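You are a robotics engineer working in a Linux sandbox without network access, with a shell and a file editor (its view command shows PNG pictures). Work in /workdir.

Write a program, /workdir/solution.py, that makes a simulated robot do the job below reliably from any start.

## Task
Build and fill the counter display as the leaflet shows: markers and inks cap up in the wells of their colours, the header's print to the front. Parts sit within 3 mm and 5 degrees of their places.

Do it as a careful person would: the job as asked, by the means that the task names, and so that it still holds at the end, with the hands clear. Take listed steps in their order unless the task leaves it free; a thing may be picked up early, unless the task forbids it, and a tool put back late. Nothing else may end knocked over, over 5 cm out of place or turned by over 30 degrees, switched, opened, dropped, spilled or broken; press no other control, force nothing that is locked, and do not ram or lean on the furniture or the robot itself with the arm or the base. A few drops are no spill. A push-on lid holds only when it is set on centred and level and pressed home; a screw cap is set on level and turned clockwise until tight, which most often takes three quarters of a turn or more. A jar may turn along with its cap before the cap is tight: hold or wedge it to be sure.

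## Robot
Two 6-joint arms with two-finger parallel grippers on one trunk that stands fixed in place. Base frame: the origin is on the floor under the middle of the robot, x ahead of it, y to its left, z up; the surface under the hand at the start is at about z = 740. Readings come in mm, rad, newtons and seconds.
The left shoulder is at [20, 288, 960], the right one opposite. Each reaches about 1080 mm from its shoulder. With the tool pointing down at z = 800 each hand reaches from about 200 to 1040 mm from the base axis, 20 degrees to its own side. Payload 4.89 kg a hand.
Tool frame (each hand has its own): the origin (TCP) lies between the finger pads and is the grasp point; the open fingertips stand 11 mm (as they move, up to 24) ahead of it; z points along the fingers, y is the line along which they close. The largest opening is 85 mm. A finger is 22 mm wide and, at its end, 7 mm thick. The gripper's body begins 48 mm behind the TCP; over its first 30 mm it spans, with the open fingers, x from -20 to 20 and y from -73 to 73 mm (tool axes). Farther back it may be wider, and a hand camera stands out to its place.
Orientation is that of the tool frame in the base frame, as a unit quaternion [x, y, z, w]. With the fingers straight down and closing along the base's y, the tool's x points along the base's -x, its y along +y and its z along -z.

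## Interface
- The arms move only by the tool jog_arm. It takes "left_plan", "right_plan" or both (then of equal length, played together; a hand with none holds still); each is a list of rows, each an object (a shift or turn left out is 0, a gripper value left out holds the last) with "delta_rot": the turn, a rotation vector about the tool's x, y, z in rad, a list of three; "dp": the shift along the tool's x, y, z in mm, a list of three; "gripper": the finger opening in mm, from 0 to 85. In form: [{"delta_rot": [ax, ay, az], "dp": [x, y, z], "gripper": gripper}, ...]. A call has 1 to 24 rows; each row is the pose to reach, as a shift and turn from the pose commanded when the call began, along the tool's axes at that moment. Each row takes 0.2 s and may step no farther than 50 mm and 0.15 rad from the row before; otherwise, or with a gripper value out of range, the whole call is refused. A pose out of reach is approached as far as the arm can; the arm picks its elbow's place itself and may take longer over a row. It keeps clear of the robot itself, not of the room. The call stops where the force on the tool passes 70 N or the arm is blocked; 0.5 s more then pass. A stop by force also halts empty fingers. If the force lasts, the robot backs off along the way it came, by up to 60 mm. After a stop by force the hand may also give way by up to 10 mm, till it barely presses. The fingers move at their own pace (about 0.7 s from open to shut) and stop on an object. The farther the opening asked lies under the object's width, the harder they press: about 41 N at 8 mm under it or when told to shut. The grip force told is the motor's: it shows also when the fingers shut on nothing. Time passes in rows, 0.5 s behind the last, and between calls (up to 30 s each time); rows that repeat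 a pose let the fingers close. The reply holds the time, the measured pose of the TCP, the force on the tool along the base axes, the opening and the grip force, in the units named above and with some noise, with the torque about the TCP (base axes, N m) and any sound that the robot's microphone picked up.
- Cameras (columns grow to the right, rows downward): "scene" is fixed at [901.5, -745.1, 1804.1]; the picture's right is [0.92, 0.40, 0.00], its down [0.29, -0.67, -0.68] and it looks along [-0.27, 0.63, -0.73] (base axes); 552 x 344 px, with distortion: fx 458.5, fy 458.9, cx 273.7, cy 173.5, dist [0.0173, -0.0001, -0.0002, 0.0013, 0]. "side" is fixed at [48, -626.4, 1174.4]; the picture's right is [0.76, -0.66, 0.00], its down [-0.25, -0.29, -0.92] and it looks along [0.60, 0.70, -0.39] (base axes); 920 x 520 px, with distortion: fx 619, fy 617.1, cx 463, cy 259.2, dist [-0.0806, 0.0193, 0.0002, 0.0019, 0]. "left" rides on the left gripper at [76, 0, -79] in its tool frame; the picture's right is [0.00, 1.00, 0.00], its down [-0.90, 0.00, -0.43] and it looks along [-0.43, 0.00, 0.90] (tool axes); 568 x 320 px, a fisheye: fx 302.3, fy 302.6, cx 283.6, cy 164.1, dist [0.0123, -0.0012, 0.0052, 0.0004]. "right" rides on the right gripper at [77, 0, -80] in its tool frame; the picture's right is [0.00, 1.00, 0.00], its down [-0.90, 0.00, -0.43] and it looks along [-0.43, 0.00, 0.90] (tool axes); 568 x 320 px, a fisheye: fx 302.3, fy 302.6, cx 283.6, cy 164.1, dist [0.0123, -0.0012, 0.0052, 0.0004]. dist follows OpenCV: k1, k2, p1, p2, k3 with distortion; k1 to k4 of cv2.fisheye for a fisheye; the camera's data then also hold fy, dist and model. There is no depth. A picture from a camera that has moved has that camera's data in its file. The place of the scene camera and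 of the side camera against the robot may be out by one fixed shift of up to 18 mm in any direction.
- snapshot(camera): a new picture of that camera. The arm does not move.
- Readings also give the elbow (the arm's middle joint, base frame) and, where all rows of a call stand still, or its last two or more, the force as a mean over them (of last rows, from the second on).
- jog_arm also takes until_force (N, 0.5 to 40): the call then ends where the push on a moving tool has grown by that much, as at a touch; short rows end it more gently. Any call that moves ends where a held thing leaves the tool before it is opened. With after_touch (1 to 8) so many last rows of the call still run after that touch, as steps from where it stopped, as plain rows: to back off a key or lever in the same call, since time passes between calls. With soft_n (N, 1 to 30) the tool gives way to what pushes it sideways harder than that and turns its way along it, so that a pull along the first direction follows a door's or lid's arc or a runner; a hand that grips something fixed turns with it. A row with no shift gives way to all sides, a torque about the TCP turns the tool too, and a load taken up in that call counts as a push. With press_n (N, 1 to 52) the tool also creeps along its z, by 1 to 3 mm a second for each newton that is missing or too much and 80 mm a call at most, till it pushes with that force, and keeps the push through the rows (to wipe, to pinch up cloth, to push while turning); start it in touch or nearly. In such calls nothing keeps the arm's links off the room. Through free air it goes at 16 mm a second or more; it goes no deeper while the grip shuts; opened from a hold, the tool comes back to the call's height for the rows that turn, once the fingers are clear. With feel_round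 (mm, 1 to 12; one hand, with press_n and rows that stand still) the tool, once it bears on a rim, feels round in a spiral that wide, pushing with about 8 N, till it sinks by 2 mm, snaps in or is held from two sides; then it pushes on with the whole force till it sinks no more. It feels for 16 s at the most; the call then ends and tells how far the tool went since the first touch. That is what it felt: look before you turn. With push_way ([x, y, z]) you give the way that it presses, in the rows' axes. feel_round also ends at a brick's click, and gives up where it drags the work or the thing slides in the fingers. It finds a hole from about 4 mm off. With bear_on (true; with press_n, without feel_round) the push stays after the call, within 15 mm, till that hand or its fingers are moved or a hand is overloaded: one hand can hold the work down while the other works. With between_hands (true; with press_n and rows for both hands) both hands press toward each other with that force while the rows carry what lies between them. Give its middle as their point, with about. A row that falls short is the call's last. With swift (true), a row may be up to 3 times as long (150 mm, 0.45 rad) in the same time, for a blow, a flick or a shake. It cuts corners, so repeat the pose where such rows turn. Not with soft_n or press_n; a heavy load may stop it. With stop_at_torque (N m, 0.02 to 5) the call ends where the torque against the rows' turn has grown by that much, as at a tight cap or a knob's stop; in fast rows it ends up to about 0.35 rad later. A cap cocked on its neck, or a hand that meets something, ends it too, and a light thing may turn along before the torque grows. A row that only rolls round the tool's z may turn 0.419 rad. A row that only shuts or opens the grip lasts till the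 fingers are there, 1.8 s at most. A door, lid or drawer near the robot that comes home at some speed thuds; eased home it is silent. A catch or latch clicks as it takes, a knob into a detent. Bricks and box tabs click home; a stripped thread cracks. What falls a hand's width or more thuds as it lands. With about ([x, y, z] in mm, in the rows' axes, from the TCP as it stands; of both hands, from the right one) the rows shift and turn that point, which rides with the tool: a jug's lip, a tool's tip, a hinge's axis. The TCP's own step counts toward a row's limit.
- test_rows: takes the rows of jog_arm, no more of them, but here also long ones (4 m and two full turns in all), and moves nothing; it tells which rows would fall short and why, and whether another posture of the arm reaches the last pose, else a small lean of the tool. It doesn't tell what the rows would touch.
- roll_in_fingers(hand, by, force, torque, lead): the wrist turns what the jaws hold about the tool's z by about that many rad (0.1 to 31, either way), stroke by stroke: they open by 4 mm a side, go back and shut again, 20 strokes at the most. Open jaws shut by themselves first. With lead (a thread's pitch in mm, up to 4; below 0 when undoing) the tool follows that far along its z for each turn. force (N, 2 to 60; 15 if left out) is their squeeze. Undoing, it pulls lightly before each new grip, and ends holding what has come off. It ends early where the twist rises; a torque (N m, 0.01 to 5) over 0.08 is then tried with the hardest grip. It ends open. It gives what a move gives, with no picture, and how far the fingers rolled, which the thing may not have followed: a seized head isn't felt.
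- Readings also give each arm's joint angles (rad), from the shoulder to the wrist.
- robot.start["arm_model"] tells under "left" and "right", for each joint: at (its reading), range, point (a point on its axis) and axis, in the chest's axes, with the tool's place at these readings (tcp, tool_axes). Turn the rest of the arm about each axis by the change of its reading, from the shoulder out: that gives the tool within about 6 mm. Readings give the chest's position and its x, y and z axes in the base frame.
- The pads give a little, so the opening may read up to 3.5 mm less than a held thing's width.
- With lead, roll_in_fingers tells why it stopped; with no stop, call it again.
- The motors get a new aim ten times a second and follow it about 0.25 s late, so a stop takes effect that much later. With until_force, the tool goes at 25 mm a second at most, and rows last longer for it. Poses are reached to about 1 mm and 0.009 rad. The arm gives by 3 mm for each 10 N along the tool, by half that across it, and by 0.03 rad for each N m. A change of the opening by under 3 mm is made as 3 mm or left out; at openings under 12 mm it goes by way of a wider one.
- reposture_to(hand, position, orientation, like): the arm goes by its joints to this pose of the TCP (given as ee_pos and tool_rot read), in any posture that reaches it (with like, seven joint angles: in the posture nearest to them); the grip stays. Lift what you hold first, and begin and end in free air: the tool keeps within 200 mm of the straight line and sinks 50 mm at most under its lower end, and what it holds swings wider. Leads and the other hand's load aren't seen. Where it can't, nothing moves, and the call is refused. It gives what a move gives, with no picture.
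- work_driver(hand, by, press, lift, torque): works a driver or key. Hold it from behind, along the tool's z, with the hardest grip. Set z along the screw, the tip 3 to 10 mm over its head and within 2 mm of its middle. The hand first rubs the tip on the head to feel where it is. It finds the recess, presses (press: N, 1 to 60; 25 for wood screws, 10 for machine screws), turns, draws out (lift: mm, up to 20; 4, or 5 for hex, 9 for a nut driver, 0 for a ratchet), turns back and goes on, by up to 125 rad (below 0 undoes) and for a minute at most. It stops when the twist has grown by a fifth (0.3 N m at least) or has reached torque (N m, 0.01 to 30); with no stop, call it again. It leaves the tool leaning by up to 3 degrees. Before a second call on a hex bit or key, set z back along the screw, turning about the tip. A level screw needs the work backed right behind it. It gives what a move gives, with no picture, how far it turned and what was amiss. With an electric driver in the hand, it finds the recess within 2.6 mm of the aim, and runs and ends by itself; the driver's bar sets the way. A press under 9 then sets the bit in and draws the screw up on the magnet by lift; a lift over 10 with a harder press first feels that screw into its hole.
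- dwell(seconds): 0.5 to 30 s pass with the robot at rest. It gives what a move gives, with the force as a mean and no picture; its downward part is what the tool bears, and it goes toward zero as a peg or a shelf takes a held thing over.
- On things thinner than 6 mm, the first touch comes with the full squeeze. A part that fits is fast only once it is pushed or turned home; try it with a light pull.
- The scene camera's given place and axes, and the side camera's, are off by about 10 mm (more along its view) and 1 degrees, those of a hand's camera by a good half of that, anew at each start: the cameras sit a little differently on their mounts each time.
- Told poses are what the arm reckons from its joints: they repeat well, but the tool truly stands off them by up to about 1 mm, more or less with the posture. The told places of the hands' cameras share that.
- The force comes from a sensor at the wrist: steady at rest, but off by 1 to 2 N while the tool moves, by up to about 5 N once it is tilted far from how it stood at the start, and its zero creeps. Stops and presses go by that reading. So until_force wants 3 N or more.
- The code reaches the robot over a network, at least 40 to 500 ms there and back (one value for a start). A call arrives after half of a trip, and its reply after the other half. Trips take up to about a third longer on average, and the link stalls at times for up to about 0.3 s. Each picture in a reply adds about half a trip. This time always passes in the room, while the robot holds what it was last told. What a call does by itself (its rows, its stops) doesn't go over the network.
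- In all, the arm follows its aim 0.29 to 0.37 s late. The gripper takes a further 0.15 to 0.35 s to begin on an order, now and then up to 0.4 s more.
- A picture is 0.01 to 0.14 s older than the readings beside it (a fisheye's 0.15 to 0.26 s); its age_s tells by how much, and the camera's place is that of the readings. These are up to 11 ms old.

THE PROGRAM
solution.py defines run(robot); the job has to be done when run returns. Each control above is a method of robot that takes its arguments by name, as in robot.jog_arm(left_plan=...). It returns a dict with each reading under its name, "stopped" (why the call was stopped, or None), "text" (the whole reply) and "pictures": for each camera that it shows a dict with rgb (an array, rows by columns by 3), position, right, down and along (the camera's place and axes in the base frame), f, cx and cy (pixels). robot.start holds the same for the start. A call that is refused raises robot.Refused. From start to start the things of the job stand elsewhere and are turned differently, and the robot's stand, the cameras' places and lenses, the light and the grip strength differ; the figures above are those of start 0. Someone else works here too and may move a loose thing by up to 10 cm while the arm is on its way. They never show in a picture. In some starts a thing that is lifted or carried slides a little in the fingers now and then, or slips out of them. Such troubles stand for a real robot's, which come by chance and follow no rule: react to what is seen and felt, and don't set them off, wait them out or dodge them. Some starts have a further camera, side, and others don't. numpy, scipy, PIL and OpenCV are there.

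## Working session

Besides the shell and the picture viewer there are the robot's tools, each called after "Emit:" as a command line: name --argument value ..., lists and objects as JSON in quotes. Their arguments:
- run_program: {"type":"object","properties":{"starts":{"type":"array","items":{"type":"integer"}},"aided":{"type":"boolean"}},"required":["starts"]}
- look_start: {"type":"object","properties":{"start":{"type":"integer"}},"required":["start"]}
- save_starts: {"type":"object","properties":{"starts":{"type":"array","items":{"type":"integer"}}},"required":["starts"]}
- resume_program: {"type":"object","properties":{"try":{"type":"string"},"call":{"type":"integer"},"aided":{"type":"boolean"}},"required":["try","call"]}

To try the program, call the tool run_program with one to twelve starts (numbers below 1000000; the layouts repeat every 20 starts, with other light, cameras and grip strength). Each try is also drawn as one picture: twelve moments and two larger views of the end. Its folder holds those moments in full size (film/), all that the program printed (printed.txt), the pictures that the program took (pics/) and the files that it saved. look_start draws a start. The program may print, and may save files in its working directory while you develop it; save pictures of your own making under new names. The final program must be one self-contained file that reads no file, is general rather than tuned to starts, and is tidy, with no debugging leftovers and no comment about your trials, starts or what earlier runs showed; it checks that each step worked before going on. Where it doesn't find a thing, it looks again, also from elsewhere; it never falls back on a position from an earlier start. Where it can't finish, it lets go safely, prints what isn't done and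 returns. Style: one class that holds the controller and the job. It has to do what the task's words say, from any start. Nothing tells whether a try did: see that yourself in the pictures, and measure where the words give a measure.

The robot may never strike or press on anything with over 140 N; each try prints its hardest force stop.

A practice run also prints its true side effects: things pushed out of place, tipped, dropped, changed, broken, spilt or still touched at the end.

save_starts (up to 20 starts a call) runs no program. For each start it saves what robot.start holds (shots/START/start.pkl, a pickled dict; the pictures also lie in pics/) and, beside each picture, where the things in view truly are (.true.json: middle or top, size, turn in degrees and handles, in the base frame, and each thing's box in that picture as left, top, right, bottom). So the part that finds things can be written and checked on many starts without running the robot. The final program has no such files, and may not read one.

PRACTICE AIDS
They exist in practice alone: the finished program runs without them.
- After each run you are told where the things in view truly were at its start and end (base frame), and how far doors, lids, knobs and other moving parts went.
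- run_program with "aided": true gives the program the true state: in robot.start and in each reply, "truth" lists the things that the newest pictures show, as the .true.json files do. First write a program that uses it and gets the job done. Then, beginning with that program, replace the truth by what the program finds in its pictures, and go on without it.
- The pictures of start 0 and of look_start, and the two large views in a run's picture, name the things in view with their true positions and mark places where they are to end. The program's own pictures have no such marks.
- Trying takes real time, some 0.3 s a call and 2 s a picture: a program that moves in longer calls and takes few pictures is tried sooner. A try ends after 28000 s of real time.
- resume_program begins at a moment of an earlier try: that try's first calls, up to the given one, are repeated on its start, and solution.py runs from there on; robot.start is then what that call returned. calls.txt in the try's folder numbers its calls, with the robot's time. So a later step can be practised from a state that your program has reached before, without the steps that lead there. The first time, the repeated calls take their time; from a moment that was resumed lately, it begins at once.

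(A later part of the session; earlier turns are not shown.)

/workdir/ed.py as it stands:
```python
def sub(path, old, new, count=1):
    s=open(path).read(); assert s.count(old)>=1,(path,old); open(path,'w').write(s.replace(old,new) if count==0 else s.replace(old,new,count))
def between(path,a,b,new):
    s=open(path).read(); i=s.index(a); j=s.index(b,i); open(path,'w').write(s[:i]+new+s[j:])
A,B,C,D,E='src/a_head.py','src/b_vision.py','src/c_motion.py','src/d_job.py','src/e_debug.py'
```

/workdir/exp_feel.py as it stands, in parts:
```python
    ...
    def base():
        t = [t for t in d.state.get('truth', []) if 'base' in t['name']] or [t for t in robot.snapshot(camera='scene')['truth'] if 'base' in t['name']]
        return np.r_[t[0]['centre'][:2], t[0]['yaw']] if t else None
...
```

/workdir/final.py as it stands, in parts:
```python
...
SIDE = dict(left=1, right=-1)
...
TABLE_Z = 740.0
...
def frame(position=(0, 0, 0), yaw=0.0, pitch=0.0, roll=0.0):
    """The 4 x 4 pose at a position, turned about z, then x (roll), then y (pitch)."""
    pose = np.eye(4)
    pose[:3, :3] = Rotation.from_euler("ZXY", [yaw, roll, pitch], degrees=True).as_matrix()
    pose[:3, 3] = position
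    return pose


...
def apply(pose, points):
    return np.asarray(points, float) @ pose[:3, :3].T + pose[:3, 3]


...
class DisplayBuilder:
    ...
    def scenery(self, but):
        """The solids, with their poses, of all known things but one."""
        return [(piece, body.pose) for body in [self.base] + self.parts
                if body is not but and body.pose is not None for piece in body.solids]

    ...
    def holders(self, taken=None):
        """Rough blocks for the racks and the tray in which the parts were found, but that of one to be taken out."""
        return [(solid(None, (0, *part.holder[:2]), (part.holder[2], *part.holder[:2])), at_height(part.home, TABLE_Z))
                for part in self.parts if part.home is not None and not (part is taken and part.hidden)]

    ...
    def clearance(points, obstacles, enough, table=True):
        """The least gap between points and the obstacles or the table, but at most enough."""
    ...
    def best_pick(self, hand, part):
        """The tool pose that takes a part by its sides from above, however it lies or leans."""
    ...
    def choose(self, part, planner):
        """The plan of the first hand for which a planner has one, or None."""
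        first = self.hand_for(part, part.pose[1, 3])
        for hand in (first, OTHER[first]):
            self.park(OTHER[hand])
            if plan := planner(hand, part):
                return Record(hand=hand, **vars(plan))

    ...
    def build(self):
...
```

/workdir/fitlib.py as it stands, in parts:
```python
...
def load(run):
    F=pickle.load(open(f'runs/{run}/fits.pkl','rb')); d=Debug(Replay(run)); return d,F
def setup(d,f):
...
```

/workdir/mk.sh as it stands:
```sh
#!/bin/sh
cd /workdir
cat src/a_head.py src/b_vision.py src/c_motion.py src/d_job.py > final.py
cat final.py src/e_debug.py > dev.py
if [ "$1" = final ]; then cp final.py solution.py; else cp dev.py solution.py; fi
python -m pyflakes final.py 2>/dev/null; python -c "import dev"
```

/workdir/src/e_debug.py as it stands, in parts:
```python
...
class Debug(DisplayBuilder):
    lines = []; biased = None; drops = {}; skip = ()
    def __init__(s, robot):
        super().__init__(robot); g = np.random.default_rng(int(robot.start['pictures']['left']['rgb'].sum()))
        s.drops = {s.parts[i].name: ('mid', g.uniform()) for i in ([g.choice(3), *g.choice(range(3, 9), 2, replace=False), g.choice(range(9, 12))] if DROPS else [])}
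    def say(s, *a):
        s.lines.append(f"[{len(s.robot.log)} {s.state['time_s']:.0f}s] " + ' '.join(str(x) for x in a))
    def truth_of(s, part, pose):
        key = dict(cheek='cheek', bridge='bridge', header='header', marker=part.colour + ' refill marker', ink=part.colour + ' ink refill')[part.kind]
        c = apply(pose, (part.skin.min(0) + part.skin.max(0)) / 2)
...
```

Emit:
run_program --starts '[1004,1012,1013,1014,1015,1016,1017,1018]' --aided true

```text
start 1004: the program crashed; ended at 155 s after 97 calls; force stops 0; side effects: display cheek is still touched; picture: runs/022_start1004/film.png
truly, at the start (base frame, mm): white display base middle [429.0, -118.0, 752.0], turned 8.0 degrees; teal side cheek middle [470.0, 245.0, 783.0], turned -90.0 degrees; teal side cheek middle [470.0, 155.0, 783.0], turned -90.0 degrees; printed header board middle [518.0, 200.0, 844.0], turned -90.0 degrees; teal marker bridge middle [330.0, 205.0, 759.0], turned -90.0 degrees; black refill marker middle [513.0, -390.0, 811.0], turned -90.0 degrees; blue refill marker middle [458.0, -445.0, 811.0], turned -90.0 degrees; green refill marker middle [458.0, -335.0, 811.0], turned -90.0 degrees; orange refill marker middle [513.0, -445.0, 811.0], turned -90.0 degrees; red refill marker middle [513.0, -335.0, 811.0], turned -90.0 degrees; purple refill marker middle [458.0, -390.0, 811.0], turned -90.0 degrees; black ink refill middle [352.0, -450.0, 777.0], turned -97.0 degrees; blue ink refill middle [367.0, -331.0, 777.0], turned -97.0 degrees; red ink refill middle [359.0, -391.0, 777.0], turned -97.0 degrees; leaflet middle [759.0, -150.0, 873.0], turned -96.0 degrees; ink bottle tray middle [359.0, -391.0, 746.0], turned -97.0 degrees
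truly, at the end (base frame, mm): white display base middle [429.0, -118.0, 752.0], turned 8.0 degrees; teal side cheek middle [470.0, 245.0, 783.0], turned -90.0 degrees; teal side cheek middle [470.0, 155.0, 783.0], turned -90.0 degrees; printed header board middle [518.0, 200.0, 844.0], turned -90.0 degrees; teal marker bridge middle [330.0, 205.0, 759.0], turned -90.0 degrees; black refill marker middle [513.0, -390.0, 811.0], turned -90.0 degrees; blue refill marker middle [458.0, -445.0, 811.0], turned -90.0 degrees; green refill marker middle [458.0, -335.0, 811.0], turned -90.0 degrees; orange refill marker middle [513.0, -445.0, 811.0], turned -90.0 degrees; red refill marker middle [513.0, -335.0, 811.0], turned -90.0 degrees; purple refill marker middle [458.0, -390.0, 811.0], turned -90.0 degrees; black ink refill middle [352.0, -450.0, 777.0], turned -97.0 degrees; blue ink refill middle [367.0, -331.0, 777.0], turned -97.0 degrees; red ink refill middle [359.0, -391.0, 777.0], turned -97.0 degrees; ink bottle tray middle [359.0, -391.0, 746.0], turned -97.0 degrees
Traceback (most recent call last):
  File "solution.py", line 1530, in run
    try: d.build()
         ~~~~~~~^^
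  File "solution.py", line 1387, in build
    self.install(part)
    ~~~~~~~~~~~~^^^^^^
  File "solution.py", line 1492, in install
    try: super().install(part)
         ~~~~~~~~~~~~~~~^^^^^^
  File "solution.py", line 1369, in install
    if self.take(part):
       ~~~~~~~~~^^^^^^
  File "solution.py", line 1187, in take
    self.lift()
    ~~~~~~~~~^^
  File "solution.py", line 1475, in lift
    super().lift()
    ~~~~~~~~~~~~^^
  File "solution.py", line 1176, in lift
    if not self.move(hand, raised(load.rest, 40) @ inverse(load.in_hand), step=5, touch=15):
           ~~~~~~~~~^^^^^^^^^^^^^^^^^^^^^^^^^^^^^^^^^^^^^^^^^^^^^^^^^^^^^^^^^^^^^^^^^^^^^^^
  File "solution.py", line 1454, in move
    up = target[2, 3] - (s.load.origin @ inverse(s.load.in_hand))[2, 3]; want = 15 + 70 * k
                         ^^^^^^^^^^^^^
AttributeError: 'types.SimpleNamespace' object has no attribute 'origin'

start 1012: the program crashed; ended at 257 s after 142 calls; force stops 0; side effects: display bridge is still touched; picture: runs/022_start1012/film.png
truly, at the start (base frame, mm): white display base middle [483.0, 57.0, 752.0], turned -48.0 degrees; teal side cheek middle [570.0, 395.0, 783.0], turned -90.0 degrees; teal side cheek middle [570.0, 305.0, 783.0], turned -90.0 degrees; printed header board middle [618.0, 350.0, 844.0], turned -90.0 degrees; teal marker bridge middle [430.0, 355.0, 759.0], turned -90.0 degrees; black refill marker middle [612.0, -240.0, 811.0], turned -90.0 degrees; blue refill marker middle [557.0, -295.0, 811.0], turned -90.0 degrees; green refill marker middle [557.0, -185.0, 811.0], turned -90.0 degrees; orange refill marker middle [612.0, -295.0, 811.0], turned -90.0 degrees; red refill marker middle [612.0, -185.0, 811.0],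 turned -90.0 degrees; purple refill marker middle [557.0, -240.0, 811.0], turned -90.0 degrees; black ink refill middle [445.0, -274.0, 777.0], turned -97.0 degrees; blue ink refill middle [460.0, -155.0, 777.0], turned -97.0 degrees; red ink refill middle [453.0, -214.0, 777.0], turned -97.0 degrees; ink bottle tray middle [453.0, -214.0, 746.0], turned -97.0 degrees; leaflet middle [795.0, 29.0, 873.0], turned -88.0 degrees
truly, at the end (base frame, mm): white display base middle [483.0, 57.0, 752.0], turned -48.0 degrees; teal side cheek middle [414.0, 149.0, 785.0], turned -138.0 degrees; teal side cheek middle [566.0, -22.0, 785.0], turned -138.0 degrees; printed header board middle [618.0, 350.0, 844.0], turned -90.0 degrees; teal marker bridge middle [429.0, 355.0, 759.0], turned -90.0 degrees; black refill marker middle [612.0, -240.0, 811.0], turned -90.0 degrees; blue refill marker middle [557.0, -295.0, 811.0], turned -90.0 degrees; green refill marker middle [557.0, -185.0, 811.0], turned -90.0 degrees; orange refill marker middle [612.0, -295.0, 811.0], turned -90.0 degrees; red refill marker middle [612.0, -185.0, 811.0], turned -90.0 degrees; purple refill marker middle [557.0, -240.0, 811.0], turned -90.0 degrees; black ink refill middle [445.0, -274.0, 777.0], turned -97.0 degrees; blue ink refill middle [460.0, -155.0, 777.0], turned -97.0 degrees; red ink refill middle [453.0, -214.0, 777.0], turned -97.0 degrees; ink bottle tray middle [453.0, -214.0, 746.0], turned -97.0 degrees
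Traceback (most recent call last):
  File "solution.py", line 1530, in run
    try: d.build()
         ~~~~~~~^^
  File "solution.py", line 1387, in build
    self.install(part)
    ~~~~~~~~~~~~^^^^^^
  File "solution.py", line 1492, in install
    try: super().install(part)
         ~~~~~~~~~~~~~~~^^^^^^
  File "solution.py", line 1369, in install
    if self.take(part):
       ~~~~~~~~~^^^^^^
  File "solution.py", line 1187, in take
    self.lift()
    ~~~~~~~~~^^
  File "solution.py", line 1475, in lift
    super().lift()
    ~~~~~~~~~~~~^^
  File "solution.py", line 1176, in lift
    if not self.move(hand, raised(load.rest, 40) @ inverse(load.in_hand), step=5, touch=15):
           ~~~~~~~~~^^^^^^^^^^^^^^^^^^^^^^^^^^^^^^^^^^^^^^^^^^^^^^^^^^^^^^^^^^^^^^^^^^^^^^^
  File "solution.py", line 1454, in move
    up = target[2, 3] - (s.load.origin @ inverse(s.load.in_hand))[2, 3]; want = 15 + 70 * k
                         ^^^^^^^^^^^^^
AttributeError: 'types.SimpleNamespace' object has no attribute 'origin'

start 1013: the program crashed; ended at 171 s after 115 calls; force stops 0; side effects: display cheek is still touched; picture: runs/022_start1013/film.png
truly, at the start (base frame, mm): white display base middle [528.0, -33.0, 752.0], turned -5.0 degrees; teal side cheek middle [620.0, 395.0, 783.0], turned -90.0 degrees; teal side cheek middle [620.0, 305.0, 783.0], turned -90.0 degrees; printed header board middle [668.0, 350.0, 844.0], turned -90.0 degrees; teal marker bridge middle [480.0, 355.0, 759.0], turned -90.0 degrees; black refill marker middle [662.0, -240.0, 811.0], turned -90.0 degrees; blue refill marker middle [607.0, -295.0, 811.0], turned -90.0 degrees; green refill marker middle [607.0, -185.0, 811.0], turned -90.0 degrees; orange refill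 marker middle [662.0, -295.0, 811.0], turned -90.0 degrees; red refill marker middle [662.0, -185.0, 811.0], turned -90.0 degrees; purple refill marker middle [607.0, -240.0, 811.0], turned -90.0 degrees; black ink refill middle [527.0, -328.0, 777.0], turned -75.0 degrees; blue ink refill middle [495.0, -212.0, 777.0], turned -75.0 degrees; red ink refill middle [511.0, -270.0, 777.0], turned -75.0 degrees; leaflet middle [806.0, 136.0, 873.0], turned -87.0 degrees; ink bottle tray middle [511.0, -270.0, 746.0], turned -75.0 degrees
truly, at the end (base frame, mm): white display base middle [528.0, -33.0, 752.0], turned -5.0 degrees; teal side cheek middle [416.0, -13.0, 785.0], turned -95.0 degrees; teal side cheek middle [620.0, 306.0, 783.0], turned -90.0 degrees; printed header board middle [668.0, 350.0, 844.0], turned -90.0 degrees; teal marker bridge middle [480.0, 355.0, 759.0], turned -90.0 degrees; black refill marker middle [662.0, -240.0, 811.0], turned -90.0 degrees; blue refill marker middle [607.0, -295.0, 811.0], turned -90.0 degrees; green refill marker middle [607.0, -185.0, 811.0], turned -90.0 degrees; orange refill marker middle [662.0, -295.0, 811.0], turned -90.0 degrees; red refill marker middle [662.0, -185.0, 811.0], turned -90.0 degrees; purple refill marker middle [607.0, -240.0, 811.0], turned -90.0 degrees; black ink refill middle [527.0, -328.0, 777.0], turned -75.0 degrees; blue ink refill middle [495.0, -212.0, 777.0], turned -75.0 degrees; red ink refill middle [511.0, -270.0, 777.0], turned -75.0 degrees; leaflet middle [806.0, 136.0, 873.0], turned -87.0 degrees; ink bottle tray middle [511.0, -270.0, 746.0], turned -75.0 degrees
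Traceback (most recent call last):
  File "solution.py", line 1530, in run
    try: d.build()
         ~~~~~~~^^
  File "solution.py", line 1387, in build
    self.install(part)
    ~~~~~~~~~~~~^^^^^^
  File "solution.py", line 1492, in install
    try: super().install(part)
         ~~~~~~~~~~~~~~~^^^^^^
  File "solution.py", line 1369, in install
    if self.take(part):
       ~~~~~~~~~^^^^^^
  File "solution.py", line 1187, in take
    self.lift()
    ~~~~~~~~~^^
  File "solution.py", line 1475, in lift
    super().lift()
    ~~~~~~~~~~~~^^
  File "solution.py", line 1176, in lift
    if not self.move(hand, raised(load.rest, 40) @ inverse(load.in_hand), step=5, touch=15):
           ~~~~~~~~~^^^^^^^^^^^^^^^^^^^^^^^^^^^^^^^^^^^^^^^^^^^^^^^^^^^^^^^^^^^^^^^^^^^^^^^
  File "solution.py", line 1454, in move
    up = target[2, 3] - (s.load.origin @ inverse(s.load.in_hand))[2, 3]; want = 15 + 70 * k
                         ^^^^^^^^^^^^^
AttributeError: 'types.SimpleNamespace' object has no attribute 'origin'

start 1014: the program crashed; ended at 186 s after 117 calls; force stops 0; side effects: display cheek is still touched; picture: runs/022_start1014/film.png
truly, at the start (base frame, mm): white display base middle [555.0, -39.0, 752.0], turned 126.0 degrees; teal side cheek middle [570.0, 295.0, 783.0], turned -90.0 degrees; teal side cheek middle [570.0, 205.0, 783.0], turned -90.0 degrees; printed header board middle [618.0, 250.0, 844.0], turned -90.0 degrees; teal marker bridge middle [430.0, 255.0, 759.0], turned -90.0 degrees; black refill marker middle [613.0, -340.0, 811.0], turned -90.0 degrees; blue refill marker middle [558.0, -395.0, 811.0], turned -90.0 degrees; green refill marker middle [558.0, -285.0, 811.0], turned -90.0 degrees; orange refill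 marker middle [613.0, -395.0, 811.0], turned -90.0 degrees; red refill marker middle [613.0, -285.0, 811.0], turned -90.0 degrees; purple refill marker middle [558.0, -340.0, 811.0], turned -90.0 degrees; black ink refill middle [364.0, -384.0, 777.0], turned -91.0 degrees; blue ink refill middle [366.0, -264.0, 777.0], turned -91.0 degrees; red ink refill middle [365.0, -324.0, 777.0], turned -91.0 degrees; ink bottle tray middle [365.0, -324.0, 746.0], turned -91.0 degrees; leaflet middle [855.0, -60.0, 873.0], turned -94.0 degrees
truly, at the end (base frame, mm): white display base middle [555.0, -39.0, 752.0], turned 126.0 degrees; teal side cheek middle [614.0, -138.0, 785.0], turned -144.0 degrees; teal side cheek middle [570.0, 205.0, 783.0], turned -90.0 degrees; printed header board middle [618.0, 250.0, 844.0], turned -90.0 degrees; teal marker bridge middle [430.0, 255.0, 759.0], turned -90.0 degrees; black refill marker middle [613.0, -340.0, 811.0], turned -90.0 degrees; blue refill marker middle [558.0, -395.0, 811.0], turned -90.0 degrees; green refill marker middle [558.0, -285.0, 811.0], turned -90.0 degrees; orange refill marker middle [613.0, -395.0, 811.0], turned -90.0 degrees; red refill marker middle [613.0, -285.0, 811.0], turned -90.0 degrees; purple refill marker middle [558.0, -340.0, 811.0], turned -90.0 degrees; black ink refill middle [364.0, -384.0, 777.0], turned -91.0 degrees; blue ink refill middle [366.0, -264.0, 777.0], turned -91.0 degrees; red ink refill middle [365.0, -324.0, 777.0], turned -91.0 degrees; ink bottle tray middle [365.0, -324.0, 746.0], turned -91.0 degrees; leaflet middle [855.0, -60.0, 873.0], turned -94.0 degrees
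Traceback (most recent call last):
  File "solution.py", line 1530, in run
    try: d.build()
         ~~~~~~~^^
  File "solution.py", line 1387, in build
    self.install(part)
    ~~~~~~~~~~~~^^^^^^
  File "solution.py", line 1492, in install
    try: super().install(part)
         ~~~~~~~~~~~~~~~^^^^^^
  File "solution.py", line 1369, in install
    if self.take(part):
       ~~~~~~~~~^^^^^^
  File "solution.py", line 1187, in take
    self.lift()
    ~~~~~~~~~^^
  File "solution.py", line 1475, in lift
    super().lift()
    ~~~~~~~~~~~~^^
  File "solution.py", line 1176, in lift
    if not self.move(hand, raised(load.rest, 40) @ inverse(load.in_hand), step=5, touch=15):
           ~~~~~~~~~^^^^^^^^^^^^^^^^^^^^^^^^^^^^^^^^^^^^^^^^^^^^^^^^^^^^^^^^^^^^^^^^^^^^^^^
  File "solution.py", line 1454, in move
    up = target[2, 3] - (s.load.origin @ inverse(s.load.in_hand))[2, 3]; want = 15 + 70 * k
                         ^^^^^^^^^^^^^
AttributeError: 'types.SimpleNamespace' object has no attribute 'origin'

start 1015: the program crashed; ended at 240 s after 144 calls; force stops 0; side effects: display bridge is still touched; picture: runs/022_start1015/film.png
truly, at the start (base frame, mm): white display base middle [500.0, 47.0, 752.0], turned 45.0 degrees; teal side cheek middle [570.0, 395.0, 783.0], turned -90.0 degrees; teal side cheek middle [570.0, 305.0, 783.0], turned -90.0 degrees; printed header board middle [618.0, 350.0, 844.0], turned -90.0 degrees; teal marker bridge middle [430.0, 355.0, 759.0], turned -90.0 degrees; black refill marker middle [612.0, -240.0, 811.0], turned -90.0 degrees; blue refill marker middle [557.0, -295.0, 811.0], turned -90.0 degrees; green refill marker middle [557.0, -185.0, 811.0], turned -90.0 degrees; orange refill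 marker middle [612.0, -295.0, 811.0], turned -90.0 degrees; red refill marker middle [612.0, -185.0, 811.0], turned -90.0 degrees; purple refill marker middle [557.0, -240.0, 811.0], turned -90.0 degrees; black ink refill middle [386.0, -315.0, 777.0], turned -112.0 degrees; blue ink refill middle [431.0, -204.0, 777.0], turned -112.0 degrees; red ink refill middle [408.0, -260.0, 777.0], turned -112.0 degrees; leaflet middle [804.0, 68.0, 873.0], turned -102.0 degrees; ink bottle tray middle [408.0, -260.0, 746.0], turned -112.0 degrees
truly, at the end (base frame, mm): white display base middle [500.0, 47.0, 752.0], turned 45.0 degrees; teal side cheek middle [572.0, 135.0, 785.0], turned -45.0 degrees; teal side cheek middle [412.0, -27.0, 785.0], turned -45.0 degrees; printed header board middle [618.0, 350.0, 844.0], turned -90.0 degrees; teal marker bridge middle [430.0, 355.0, 759.0], turned -90.0 degrees; black refill marker middle [612.0, -240.0, 811.0], turned -90.0 degrees; blue refill marker middle [557.0, -295.0, 811.0], turned -90.0 degrees; green refill marker middle [557.0, -185.0, 811.0], turned -90.0 degrees; orange refill marker middle [612.0, -295.0, 811.0], turned -90.0 degrees; red refill marker middle [612.0, -185.0, 811.0], turned -90.0 degrees; purple refill marker middle [557.0, -240.0, 811.0], turned -90.0 degrees; black ink refill middle [386.0, -315.0, 777.0], turned -112.0 degrees; blue ink refill middle [431.0, -204.0, 777.0], turned -112.0 degrees; red ink refill middle [408.0, -260.0, 777.0], turned -112.0 degrees; ink bottle tray middle [408.0, -260.0, 746.0], turned -112.0 degrees
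Traceback (most recent call last):
  File "solution.py", line 1530, in run
    try: d.build()
         ~~~~~~~^^
  File "solution.py", line 1387, in build
    self.install(part)
    ~~~~~~~~~~~~^^^^^^
  File "solution.py", line 1492, in install
    try: super().install(part)
         ~~~~~~~~~~~~~~~^^^^^^
  File "solution.py", line 1369, in install
    if self.take(part):
       ~~~~~~~~~^^^^^^
  File "solution.py", line 1187, in take
    self.lift()
    ~~~~~~~~~^^
  File "solution.py", line 1475, in lift
    super().lift()
    ~~~~~~~~~~~~^^
  File "solution.py", line 1176, in lift
    if not self.move(hand, raised(load.rest, 40) @ inverse(load.in_hand), step=5, touch=15):
           ~~~~~~~~~^^^^^^^^^^^^^^^^^^^^^^^^^^^^^^^^^^^^^^^^^^^^^^^^^^^^^^^^^^^^^^^^^^^^^^^
  File "solution.py", line 1454, in move
    up = target[2, 3] - (s.load.origin @ inverse(s.load.in_hand))[2, 3]; want = 15 + 70 * k
                         ^^^^^^^^^^^^^
AttributeError: 'types.SimpleNamespace' object has no attribute 'origin'

start 1016: the program crashed; ended at 242 s after 150 calls; force stops 0; side effects: display bridge is still touched; picture: runs/022_start1016/film.png
truly, at the start (base frame, mm): white display base middle [544.0, 8.0, 752.0], turned 75.0 degrees; teal side cheek middle [520.0, 345.0, 783.0], turned -90.0 degrees; teal side cheek middle [520.0, 255.0, 783.0], turned -90.0 degrees; printed header board middle [568.0, 300.0, 844.0], turned -90.0 degrees; teal marker bridge middle [380.0, 305.0, 759.0], turned -90.0 degrees; black refill marker middle [562.0, -290.0, 811.0], turned -90.0 degrees; blue refill marker middle [507.0, -345.0, 811.0], turned -90.0 degrees; green refill marker middle [507.0, -235.0, 811.0], turned -90.0 degrees; orange refill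 marker middle [562.0, -345.0, 811.0], turned -90.0 degrees; red refill marker middle [562.0, -235.0, 811.0], turned -90.0 degrees; purple refill marker middle [507.0, -290.0, 811.0], turned -90.0 degrees; black ink refill middle [356.0, -344.0, 777.0], turned -120.0 degrees; blue ink refill middle [416.0, -240.0, 777.0], turned -120.0 degrees; red ink refill middle [386.0, -292.0, 777.0], turned -120.0 degrees; leaflet middle [779.0, -42.0, 873.0], turned -94.0 degrees; ink bottle tray middle [386.0, -292.0, 746.0], turned -120.0 degrees
truly, at the end (base frame, mm): white display base middle [544.0, 7.0, 752.0], turned 75.0 degrees; teal side cheek middle [562.0, 120.0, 785.0], turned -14.0 degrees; teal side cheek middle [505.0, -100.0, 785.0], turned 165.0 degrees; printed header board middle [568.0, 300.0, 844.0], turned -90.0 degrees; teal marker bridge middle [379.0, 305.0, 759.0], turned -90.0 degrees; black refill marker middle [562.0, -290.0, 811.0], turned -90.0 degrees; blue refill marker middle [507.0, -345.0, 811.0], turned -90.0 degrees; green refill marker middle [507.0, -235.0, 811.0], turned -90.0 degrees; orange refill marker middle [562.0, -345.0, 811.0], turned -90.0 degrees; red refill marker middle [562.0, -235.0, 811.0], turned -90.0 degrees; purple refill marker middle [507.0, -290.0, 811.0], turned -90.0 degrees; black ink refill middle [356.0, -344.0, 777.0], turned -120.0 degrees; blue ink refill middle [416.0, -240.0, 777.0], turned -120.0 degrees; red ink refill middle [386.0, -292.0, 777.0], turned -120.0 degrees; ink bottle tray middle [386.0, -292.0, 746.0], turned -120.0 degrees
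Traceback (most recent call last):
  File "solution.py", line 1530, in run
    try: d.build()
         ~~~~~~~^^
  File "solution.py", line 1387, in build
    self.install(part)
    ~~~~~~~~~~~~^^^^^^
  File "solution.py", line 1492, in install
    try: super().install(part)
         ~~~~~~~~~~~~~~~^^^^^^
  File "solution.py", line 1369, in install
    if self.take(part):
       ~~~~~~~~~^^^^^^
  File "solution.py", line 1187, in take
    self.lift()
    ~~~~~~~~~^^
  File "solution.py", line 1475, in lift
    super().lift()
    ~~~~~~~~~~~~^^
  File "solution.py", line 1176, in lift
    if not self.move(hand, raised(load.rest, 40) @ inverse(load.in_hand), step=5, touch=15):
           ~~~~~~~~~^^^^^^^^^^^^^^^^^^^^^^^^^^^^^^^^^^^^^^^^^^^^^^^^^^^^^^^^^^^^^^^^^^^^^^^
  File "solution.py", line 1454, in move
    up = target[2, 3] - (s.load.origin @ inverse(s.load.in_hand))[2, 3]; want = 15 + 70 * k
                         ^^^^^^^^^^^^^
AttributeError: 'types.SimpleNamespace' object has no attribute 'origin'

start 1017: the program crashed; ended at 176 s after 116 calls; force stops 0; side effects: display cheek is still touched; picture: runs/022_start1017/film.png
truly, at the start (base frame, mm): white display base middle [572.0, 41.0, 752.0], turned 115.0 degrees; teal side cheek middle [570.0, 395.0, 783.0], turned -90.0 degrees; teal side cheek middle [570.0, 305.0, 783.0], turned -90.0 degrees; printed header board middle [618.0, 350.0, 844.0], turned -90.0 degrees; teal marker bridge middle [430.0, 355.0, 759.0], turned -90.0 degrees; black refill marker middle [612.0, -240.0, 811.0], turned -90.0 degrees; blue refill marker middle [557.0, -295.0, 811.0], turned -90.0 degrees; green refill marker middle [557.0, -185.0, 811.0], turned -90.0 degrees; orange refill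 marker middle [612.0, -295.0, 811.0], turned -90.0 degrees; red refill marker middle [612.0, -185.0, 811.0], turned -90.0 degrees; purple refill marker middle [557.0, -240.0, 811.0], turned -90.0 degrees; black ink refill middle [448.0, -310.0, 777.0], turned -88.0 degrees; blue ink refill middle [444.0, -190.0, 777.0], turned -88.0 degrees; red ink refill middle [446.0, -250.0, 777.0], turned -88.0 degrees; ink bottle tray middle [446.0, -250.0, 746.0], turned -88.0 degrees; leaflet middle [829.0, -33.0, 873.0], turned -94.0 degrees
truly, at the end (base frame, mm): white display base middle [572.0, 41.0, 752.0], turned 115.0 degrees; teal side cheek middle [570.0, 395.0, 783.0], turned -90.0 degrees; teal side cheek middle [611.0, -67.0, 785.0], turned -155.0 degrees; printed header board middle [618.0, 350.0, 844.0], turned -90.0 degrees; teal marker bridge middle [430.0, 355.0, 759.0], turned -90.0 degrees; black refill marker middle [612.0, -240.0, 811.0], turned -90.0 degrees; blue refill marker middle [557.0, -295.0, 811.0], turned -90.0 degrees; green refill marker middle [557.0, -185.0, 811.0], turned -90.0 degrees; orange refill marker middle [612.0, -295.0, 811.0], turned -90.0 degrees; red refill marker middle [612.0, -185.0, 811.0], turned -90.0 degrees; purple refill marker middle [557.0, -240.0, 811.0], turned -90.0 degrees; black ink refill middle [448.0, -310.0, 777.0], turned -88.0 degrees; blue ink refill middle [444.0, -190.0, 777.0], turned -88.0 degrees; red ink refill middle [446.0, -250.0, 777.0], turned -88.0 degrees; ink bottle tray middle [446.0, -250.0, 746.0], turned -88.0 degrees
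Traceback (most recent call last):
  File "solution.py", line 1530, in run
    try: d.build()
         ~~~~~~~^^
  File "solution.py", line 1387, in build
    self.install(part)
    ~~~~~~~~~~~~^^^^^^
  File "solution.py", line 1492, in install
    try: super().install(part)
         ~~~~~~~~~~~~~~~^^^^^^
  File "solution.py", line 1369, in install
    if self.take(part):
       ~~~~~~~~~^^^^^^
  File "solution.py", line 1187, in take
    self.lift()
    ~~~~~~~~~^^
  File "solution.py", line 1475, in lift
    super().lift()
    ~~~~~~~~~~~~^^
  File "solution.py", line 1176, in lift
    if not self.move(hand, raised(load.rest, 40) @ inverse(load.in_hand), step=5, touch=15):
           ~~~~~~~~~^^^^^^^^^^^^^^^^^^^^^^^^^^^^^^^^^^^^^^^^^^^^^^^^^^^^^^^^^^^^^^^^^^^^^^^
  File "solution.py", line 1454, in move
    up = target[2, 3] - (s.load.origin @ inverse(s.load.in_hand))[2, 3]; want = 15 + 70 * k
                         ^^^^^^^^^^^^^
AttributeError: 'types.SimpleNamespace' object has no attribute 'origin'

start 1018: the program crashed; ended at 165 s after 125 calls; force stops 0; side effects: display cheek is still touched; picture: runs/022_start1018/film.png
truly, at the start (base frame, mm): white display base middle [452.0, 64.0, 752.0], turned -17.0 degrees; teal side cheek middle [470.0, 395.0, 783.0], turned -90.0 degrees; teal side cheek middle [470.0, 305.0, 783.0], turned -90.0 degrees; printed header board middle [518.0, 350.0, 844.0], turned -90.0 degrees; teal marker bridge middle [330.0, 355.0, 759.0], turned -90.0 degrees; black refill marker middle [513.0, -240.0, 811.0], turned -90.0 degrees; blue refill marker middle [458.0, -295.0, 811.0], turned -90.0 degrees; green refill marker middle [458.0, -185.0, 811.0], turned -90.0 degrees; orange refill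 marker middle [513.0, -295.0, 811.0], turned -90.0 degrees; red refill marker middle [513.0, -185.0, 811.0], turned -90.0 degrees; purple refill marker middle [458.0, -240.0, 811.0], turned -90.0 degrees; black ink refill middle [375.0, -221.0, 777.0], turned -64.0 degrees; blue ink refill middle [322.0, -113.0, 777.0], turned -64.0 degrees; red ink refill middle [348.0, -167.0, 777.0], turned -64.0 degrees; leaflet middle [732.0, -6.0, 873.0], turned -92.0 degrees; ink bottle tray middle [348.0, -167.0, 746.0], turned -64.0 degrees
truly, at the end (base frame, mm): white display base middle [452.0, 64.0, 752.0], turned -17.0 degrees; teal side cheek middle [470.0, 396.0, 783.0], turned -90.0 degrees; teal side cheek middle [346.0, 108.0, 785.0], turned -107.0 degrees; printed header board middle [518.0, 350.0, 844.0], turned -90.0 degrees; teal marker bridge middle [330.0, 355.0, 759.0], turned -90.0 degrees; black refill marker middle [513.0, -240.0, 811.0], turned -90.0 degrees; blue refill marker middle [458.0, -295.0, 811.0], turned -90.0 degrees; green refill marker middle [458.0, -185.0, 811.0], turned -90.0 degrees; orange refill marker middle [513.0, -295.0, 811.0], turned -90.0 degrees; red refill marker middle [513.0, -185.0, 811.0], turned -90.0 degrees; purple refill marker middle [458.0, -240.0, 811.0], turned -90.0 degrees; black ink refill middle [375.0, -221.0, 777.0], turned -64.0 degrees; blue ink refill middle [322.0, -113.0, 777.0], turned -64.0 degrees; red ink refill middle [348.0, -167.0, 777.0], turned -64.0 degrees; ink bottle tray middle [348.0, -167.0, 746.0], turned -64.0 degrees
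Traceback (most recent call last):
  File "solution.py", line 1530, in run
    try: d.build()
         ~~~~~~~^^
  File "solution.py", line 1387, in build
    self.install(part)
    ~~~~~~~~~~~~^^^^^^
  File "solution.py", line 1492, in install
    try: super().install(part)
         ~~~~~~~~~~~~~~~^^^^^^
  File "solution.py", line 1369, in install
    if self.take(part):
       ~~~~~~~~~^^^^^^
  File "solution.py", line 1187, in take
    self.lift()
    ~~~~~~~~~^^
  File "solution.py", line 1475, in lift
    super().lift()
    ~~~~~~~~~~~~^^
  File "solution.py", line 1176, in lift
    if not self.move(hand, raised(load.rest, 40) @ inverse(load.in_hand), step=5, touch=15):
           ~~~~~~~~~^^^^^^^^^^^^^^^^^^^^^^^^^^^^^^^^^^^^^^^^^^^^^^^^^^^^^^^^^^^^^^^^^^^^^^^
  File "solution.py", line 1454, in move
    up = target[2, 3] - (s.load.origin @ inverse(s.load.in_hand))[2, 3]; want = 15 + 70 * k
                         ^^^^^^^^^^^^^
AttributeError: 'types.SimpleNamespace' object has no attribute 'origin'
```

```bash
cd /workdir && sed -i 's/s.load.origin/s.load.rest/' src/e_debug.py && python - <<'EOF'
from ed import *
sub(E, "    try: d.build()\n", "    try: d.build()\n    except Exception: print('CRASH', traceback.format_exc()[-420:])\n")
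EOF
./mk.sh && cat rep.py | head -40 && cat > plantest.py <<'EOF'
"""Offline: random lying poses in real scenes; do plans exist? (reachability stubbed)"""
from fitlib import *
import time
rng=np.random.default_rng(1)
for run in sys.argv[1:]:
    d,F=load(run)
    d.reachable=lambda hand,pose: np.linalg.norm(pose[:2,3]-(20,288*SIDE[hand]))<850 and np.linalg.norm(pose[:2,3])>230
    d.park=lambda hand: None
    for hand in SIDE:
        d.state[f'{hand}_ee_pos']=[380,430*SIDE[hand],1080]; d.state[f'{hand}_tool_rot']=[0,1,0,0]
    out=[]
    for name in ('first cheek','bridge','blue marker','red marker','black ink','red ink'):
        f=[f for f in F if f['who']=='follow' and f['name']==name][0]; p,V=setup(d,f); d.load=None
        for q in d.parts:
            g=[g for g in F if g['name']==q.name and g['who'].startswith('search') and g['result'] is not None]
            if q.home is None and g: q.home=g[0]['result']
        res=''
        for k in range(6):
            for _ in range(200):
                xy=rng.uniform(0,1)*(d.base.pose[:2,3]-p.home[:2,3])+p.home[:2,3]+rng.normal(0,50,2)
                pose=frame((*xy,TABLE_Z),rng.uniform(0,360))@(np.eye(4) if p.lying is None else p.lying)
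                if d.clearance(apply(pose,p.skin),d.scenery(p)+d.holders(),5,False)>1: break
            p.pose,p.hidden,p.flat=pose,0,True; t=time.time()
            if p.lying is None: a=d.choose(p,d.best_grasp)
            else: a=d.choose(p,d.plan_stand_up)
            b=a or d.choose(p,d.plan_lay_out)
            res+='S' if a else 'L' if b else '-' if not any(d.best_pick(h,p) for h in SIDE) else 'x'
        out.append(f'{name[:6]} {res} {time.time()-t:.0f}s')
    print(run,*out,sep=' | ')
EOF
timeout 550 python plantest.py 018_start1000 018_start1004 018_start1003
```

```text
"""Replays a recorded try through the present code: rep.py RUN [stop-call]; returns the builder."""
import sys,pickle,cv2,numpy as np
import dev
from dev import *
np.set_printoptions(suppress=True,linewidth=170,precision=2)
class End(BaseException): pass
def unpack(r):
    r=dict(r); r['pictures']={k:dict(p,rgb=cv2.imdecode(p['rgb'],1)) for k,p in r['pictures'].items()}; return r
class Replay:
    class Refused(Exception): pass
    def __init__(s,run,stop=10**9):
        s.L=pickle.load(open(f'runs/{run}/log.pkl','rb')); s.start=unpack(s.L[0][2]); s.log=[0]; s.truth=[]; s.stop=stop
    def __getattr__(s,name):
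        def call(**kw):
            i=len(s.log)
            if i>=min(s.stop,len(s.L)) or s.L[i][0]!=name: print('replay ends at',i,name); raise End
            s.log.append(0); r=unpack(s.L[i][2]); s.truth=r.get('truth',s.truth); return r
        return call
def replay(run,stop=10**9):
    d=Debug(Replay(run,stop)); d.lines=[]
    try: d.build()
    except End: pass
    return d
def view_at(d,i):
    L=d.robot.L; j=max(k for k in range(i) if 'time_s' in L[k][2] and 'left_ee_pos' in L[k][2]); d.state=L[j][2]; d.robot.log=[0]*i; d.robot.stop=10**9
    return d.snapshot(L[i][1]['camera'])
def draw(s,v,items,sc=2,crop=None):
    im=cv2.resize((v.rgb*255).astype(np.uint8),None,fx=sc,fy=sc,interpolation=cv2.INTER_CUBIC)
    for b,pose in items:
        P,T,O,C=s.contour(b,pose,v)
        if not len(P): continue
        R=pose[:3,:3].T
        n,e,f=s.match_edges(v,apply(pose,P),T@R,O@R,C,2); q=s.project(v,apply(pose,P))
        for a,ok in zip(q,f&(abs(((q-e)*n).sum(1))<.9)): cv2.circle(im,tuple(np.round((a+.5)*sc-.5).astype(int)),1,(0,255,0) if ok else (255,0,255),-1)
    im=im[::-1,::-1,::-1]
    if crop: im=im[crop[1]*sc:crop[3]*sc,crop[0]*sc:crop[2]*sc]
    return im.copy()
if __name__=='__main__':
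    d=replay(sys.argv[1],*map(int,sys.argv[2:])); print('\n'.join(l for l in d.lines if 'base' not in l))
    if d.leaflet: print('leaflet',(d.leaflet[1]@frame((0,96,0)))[:2,3],yaw_of(d.leaflet[1]))Traceback (most recent call last):
  File "/workdir/plantest.py", line 26, in <module>
    b=a or d.choose(p,d.plan_lay_out)
           ~~~~~~~~^^^^^^^^^^^^^^^^^^
  File "/workdir/dev.py", line 1125, in choose
    if plan := planner(hand, part):
               ~~~~~~~^^^^^^^^^^^^
  File "/workdir/dev.py", line 1486, in plan_lay_out
    if r: s.notes.append('layout')
          ^^^^^^^
AttributeError: 'Debug' object has no attribute 'notes'
```

```bash
cd /workdir && sed -i 's/drops = {}; skip = ()/drops = {}; skip = (); notes = []/' src/e_debug.py && ./mk.sh && timeout 570 python plantest.py 018_start1000 018_start1004 018_start1003
```

```text
018_start1000 | first  LLLLLL 9s | bridge SSSSSS 0s | blue m LLLLLL 4s | red ma SSLLLL 4s | black  LLLLLL 4s | red in LLLLLS 0s
018_start1004 | first  SLLLLL 14s | bridge SSSSSS 0s | blue m LLLSLL 2s | red ma LLLLLL 2s | black  LLLLLL 3s | red in LLLLL- 3s
018_start1003 | first  -LLLLL 17s | bridge SSSSSS 0s | blue m LLLLLL 2s | red ma LSLLLL 4s | black  LL-LLL 3s | red in LLLLLL 4s
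```

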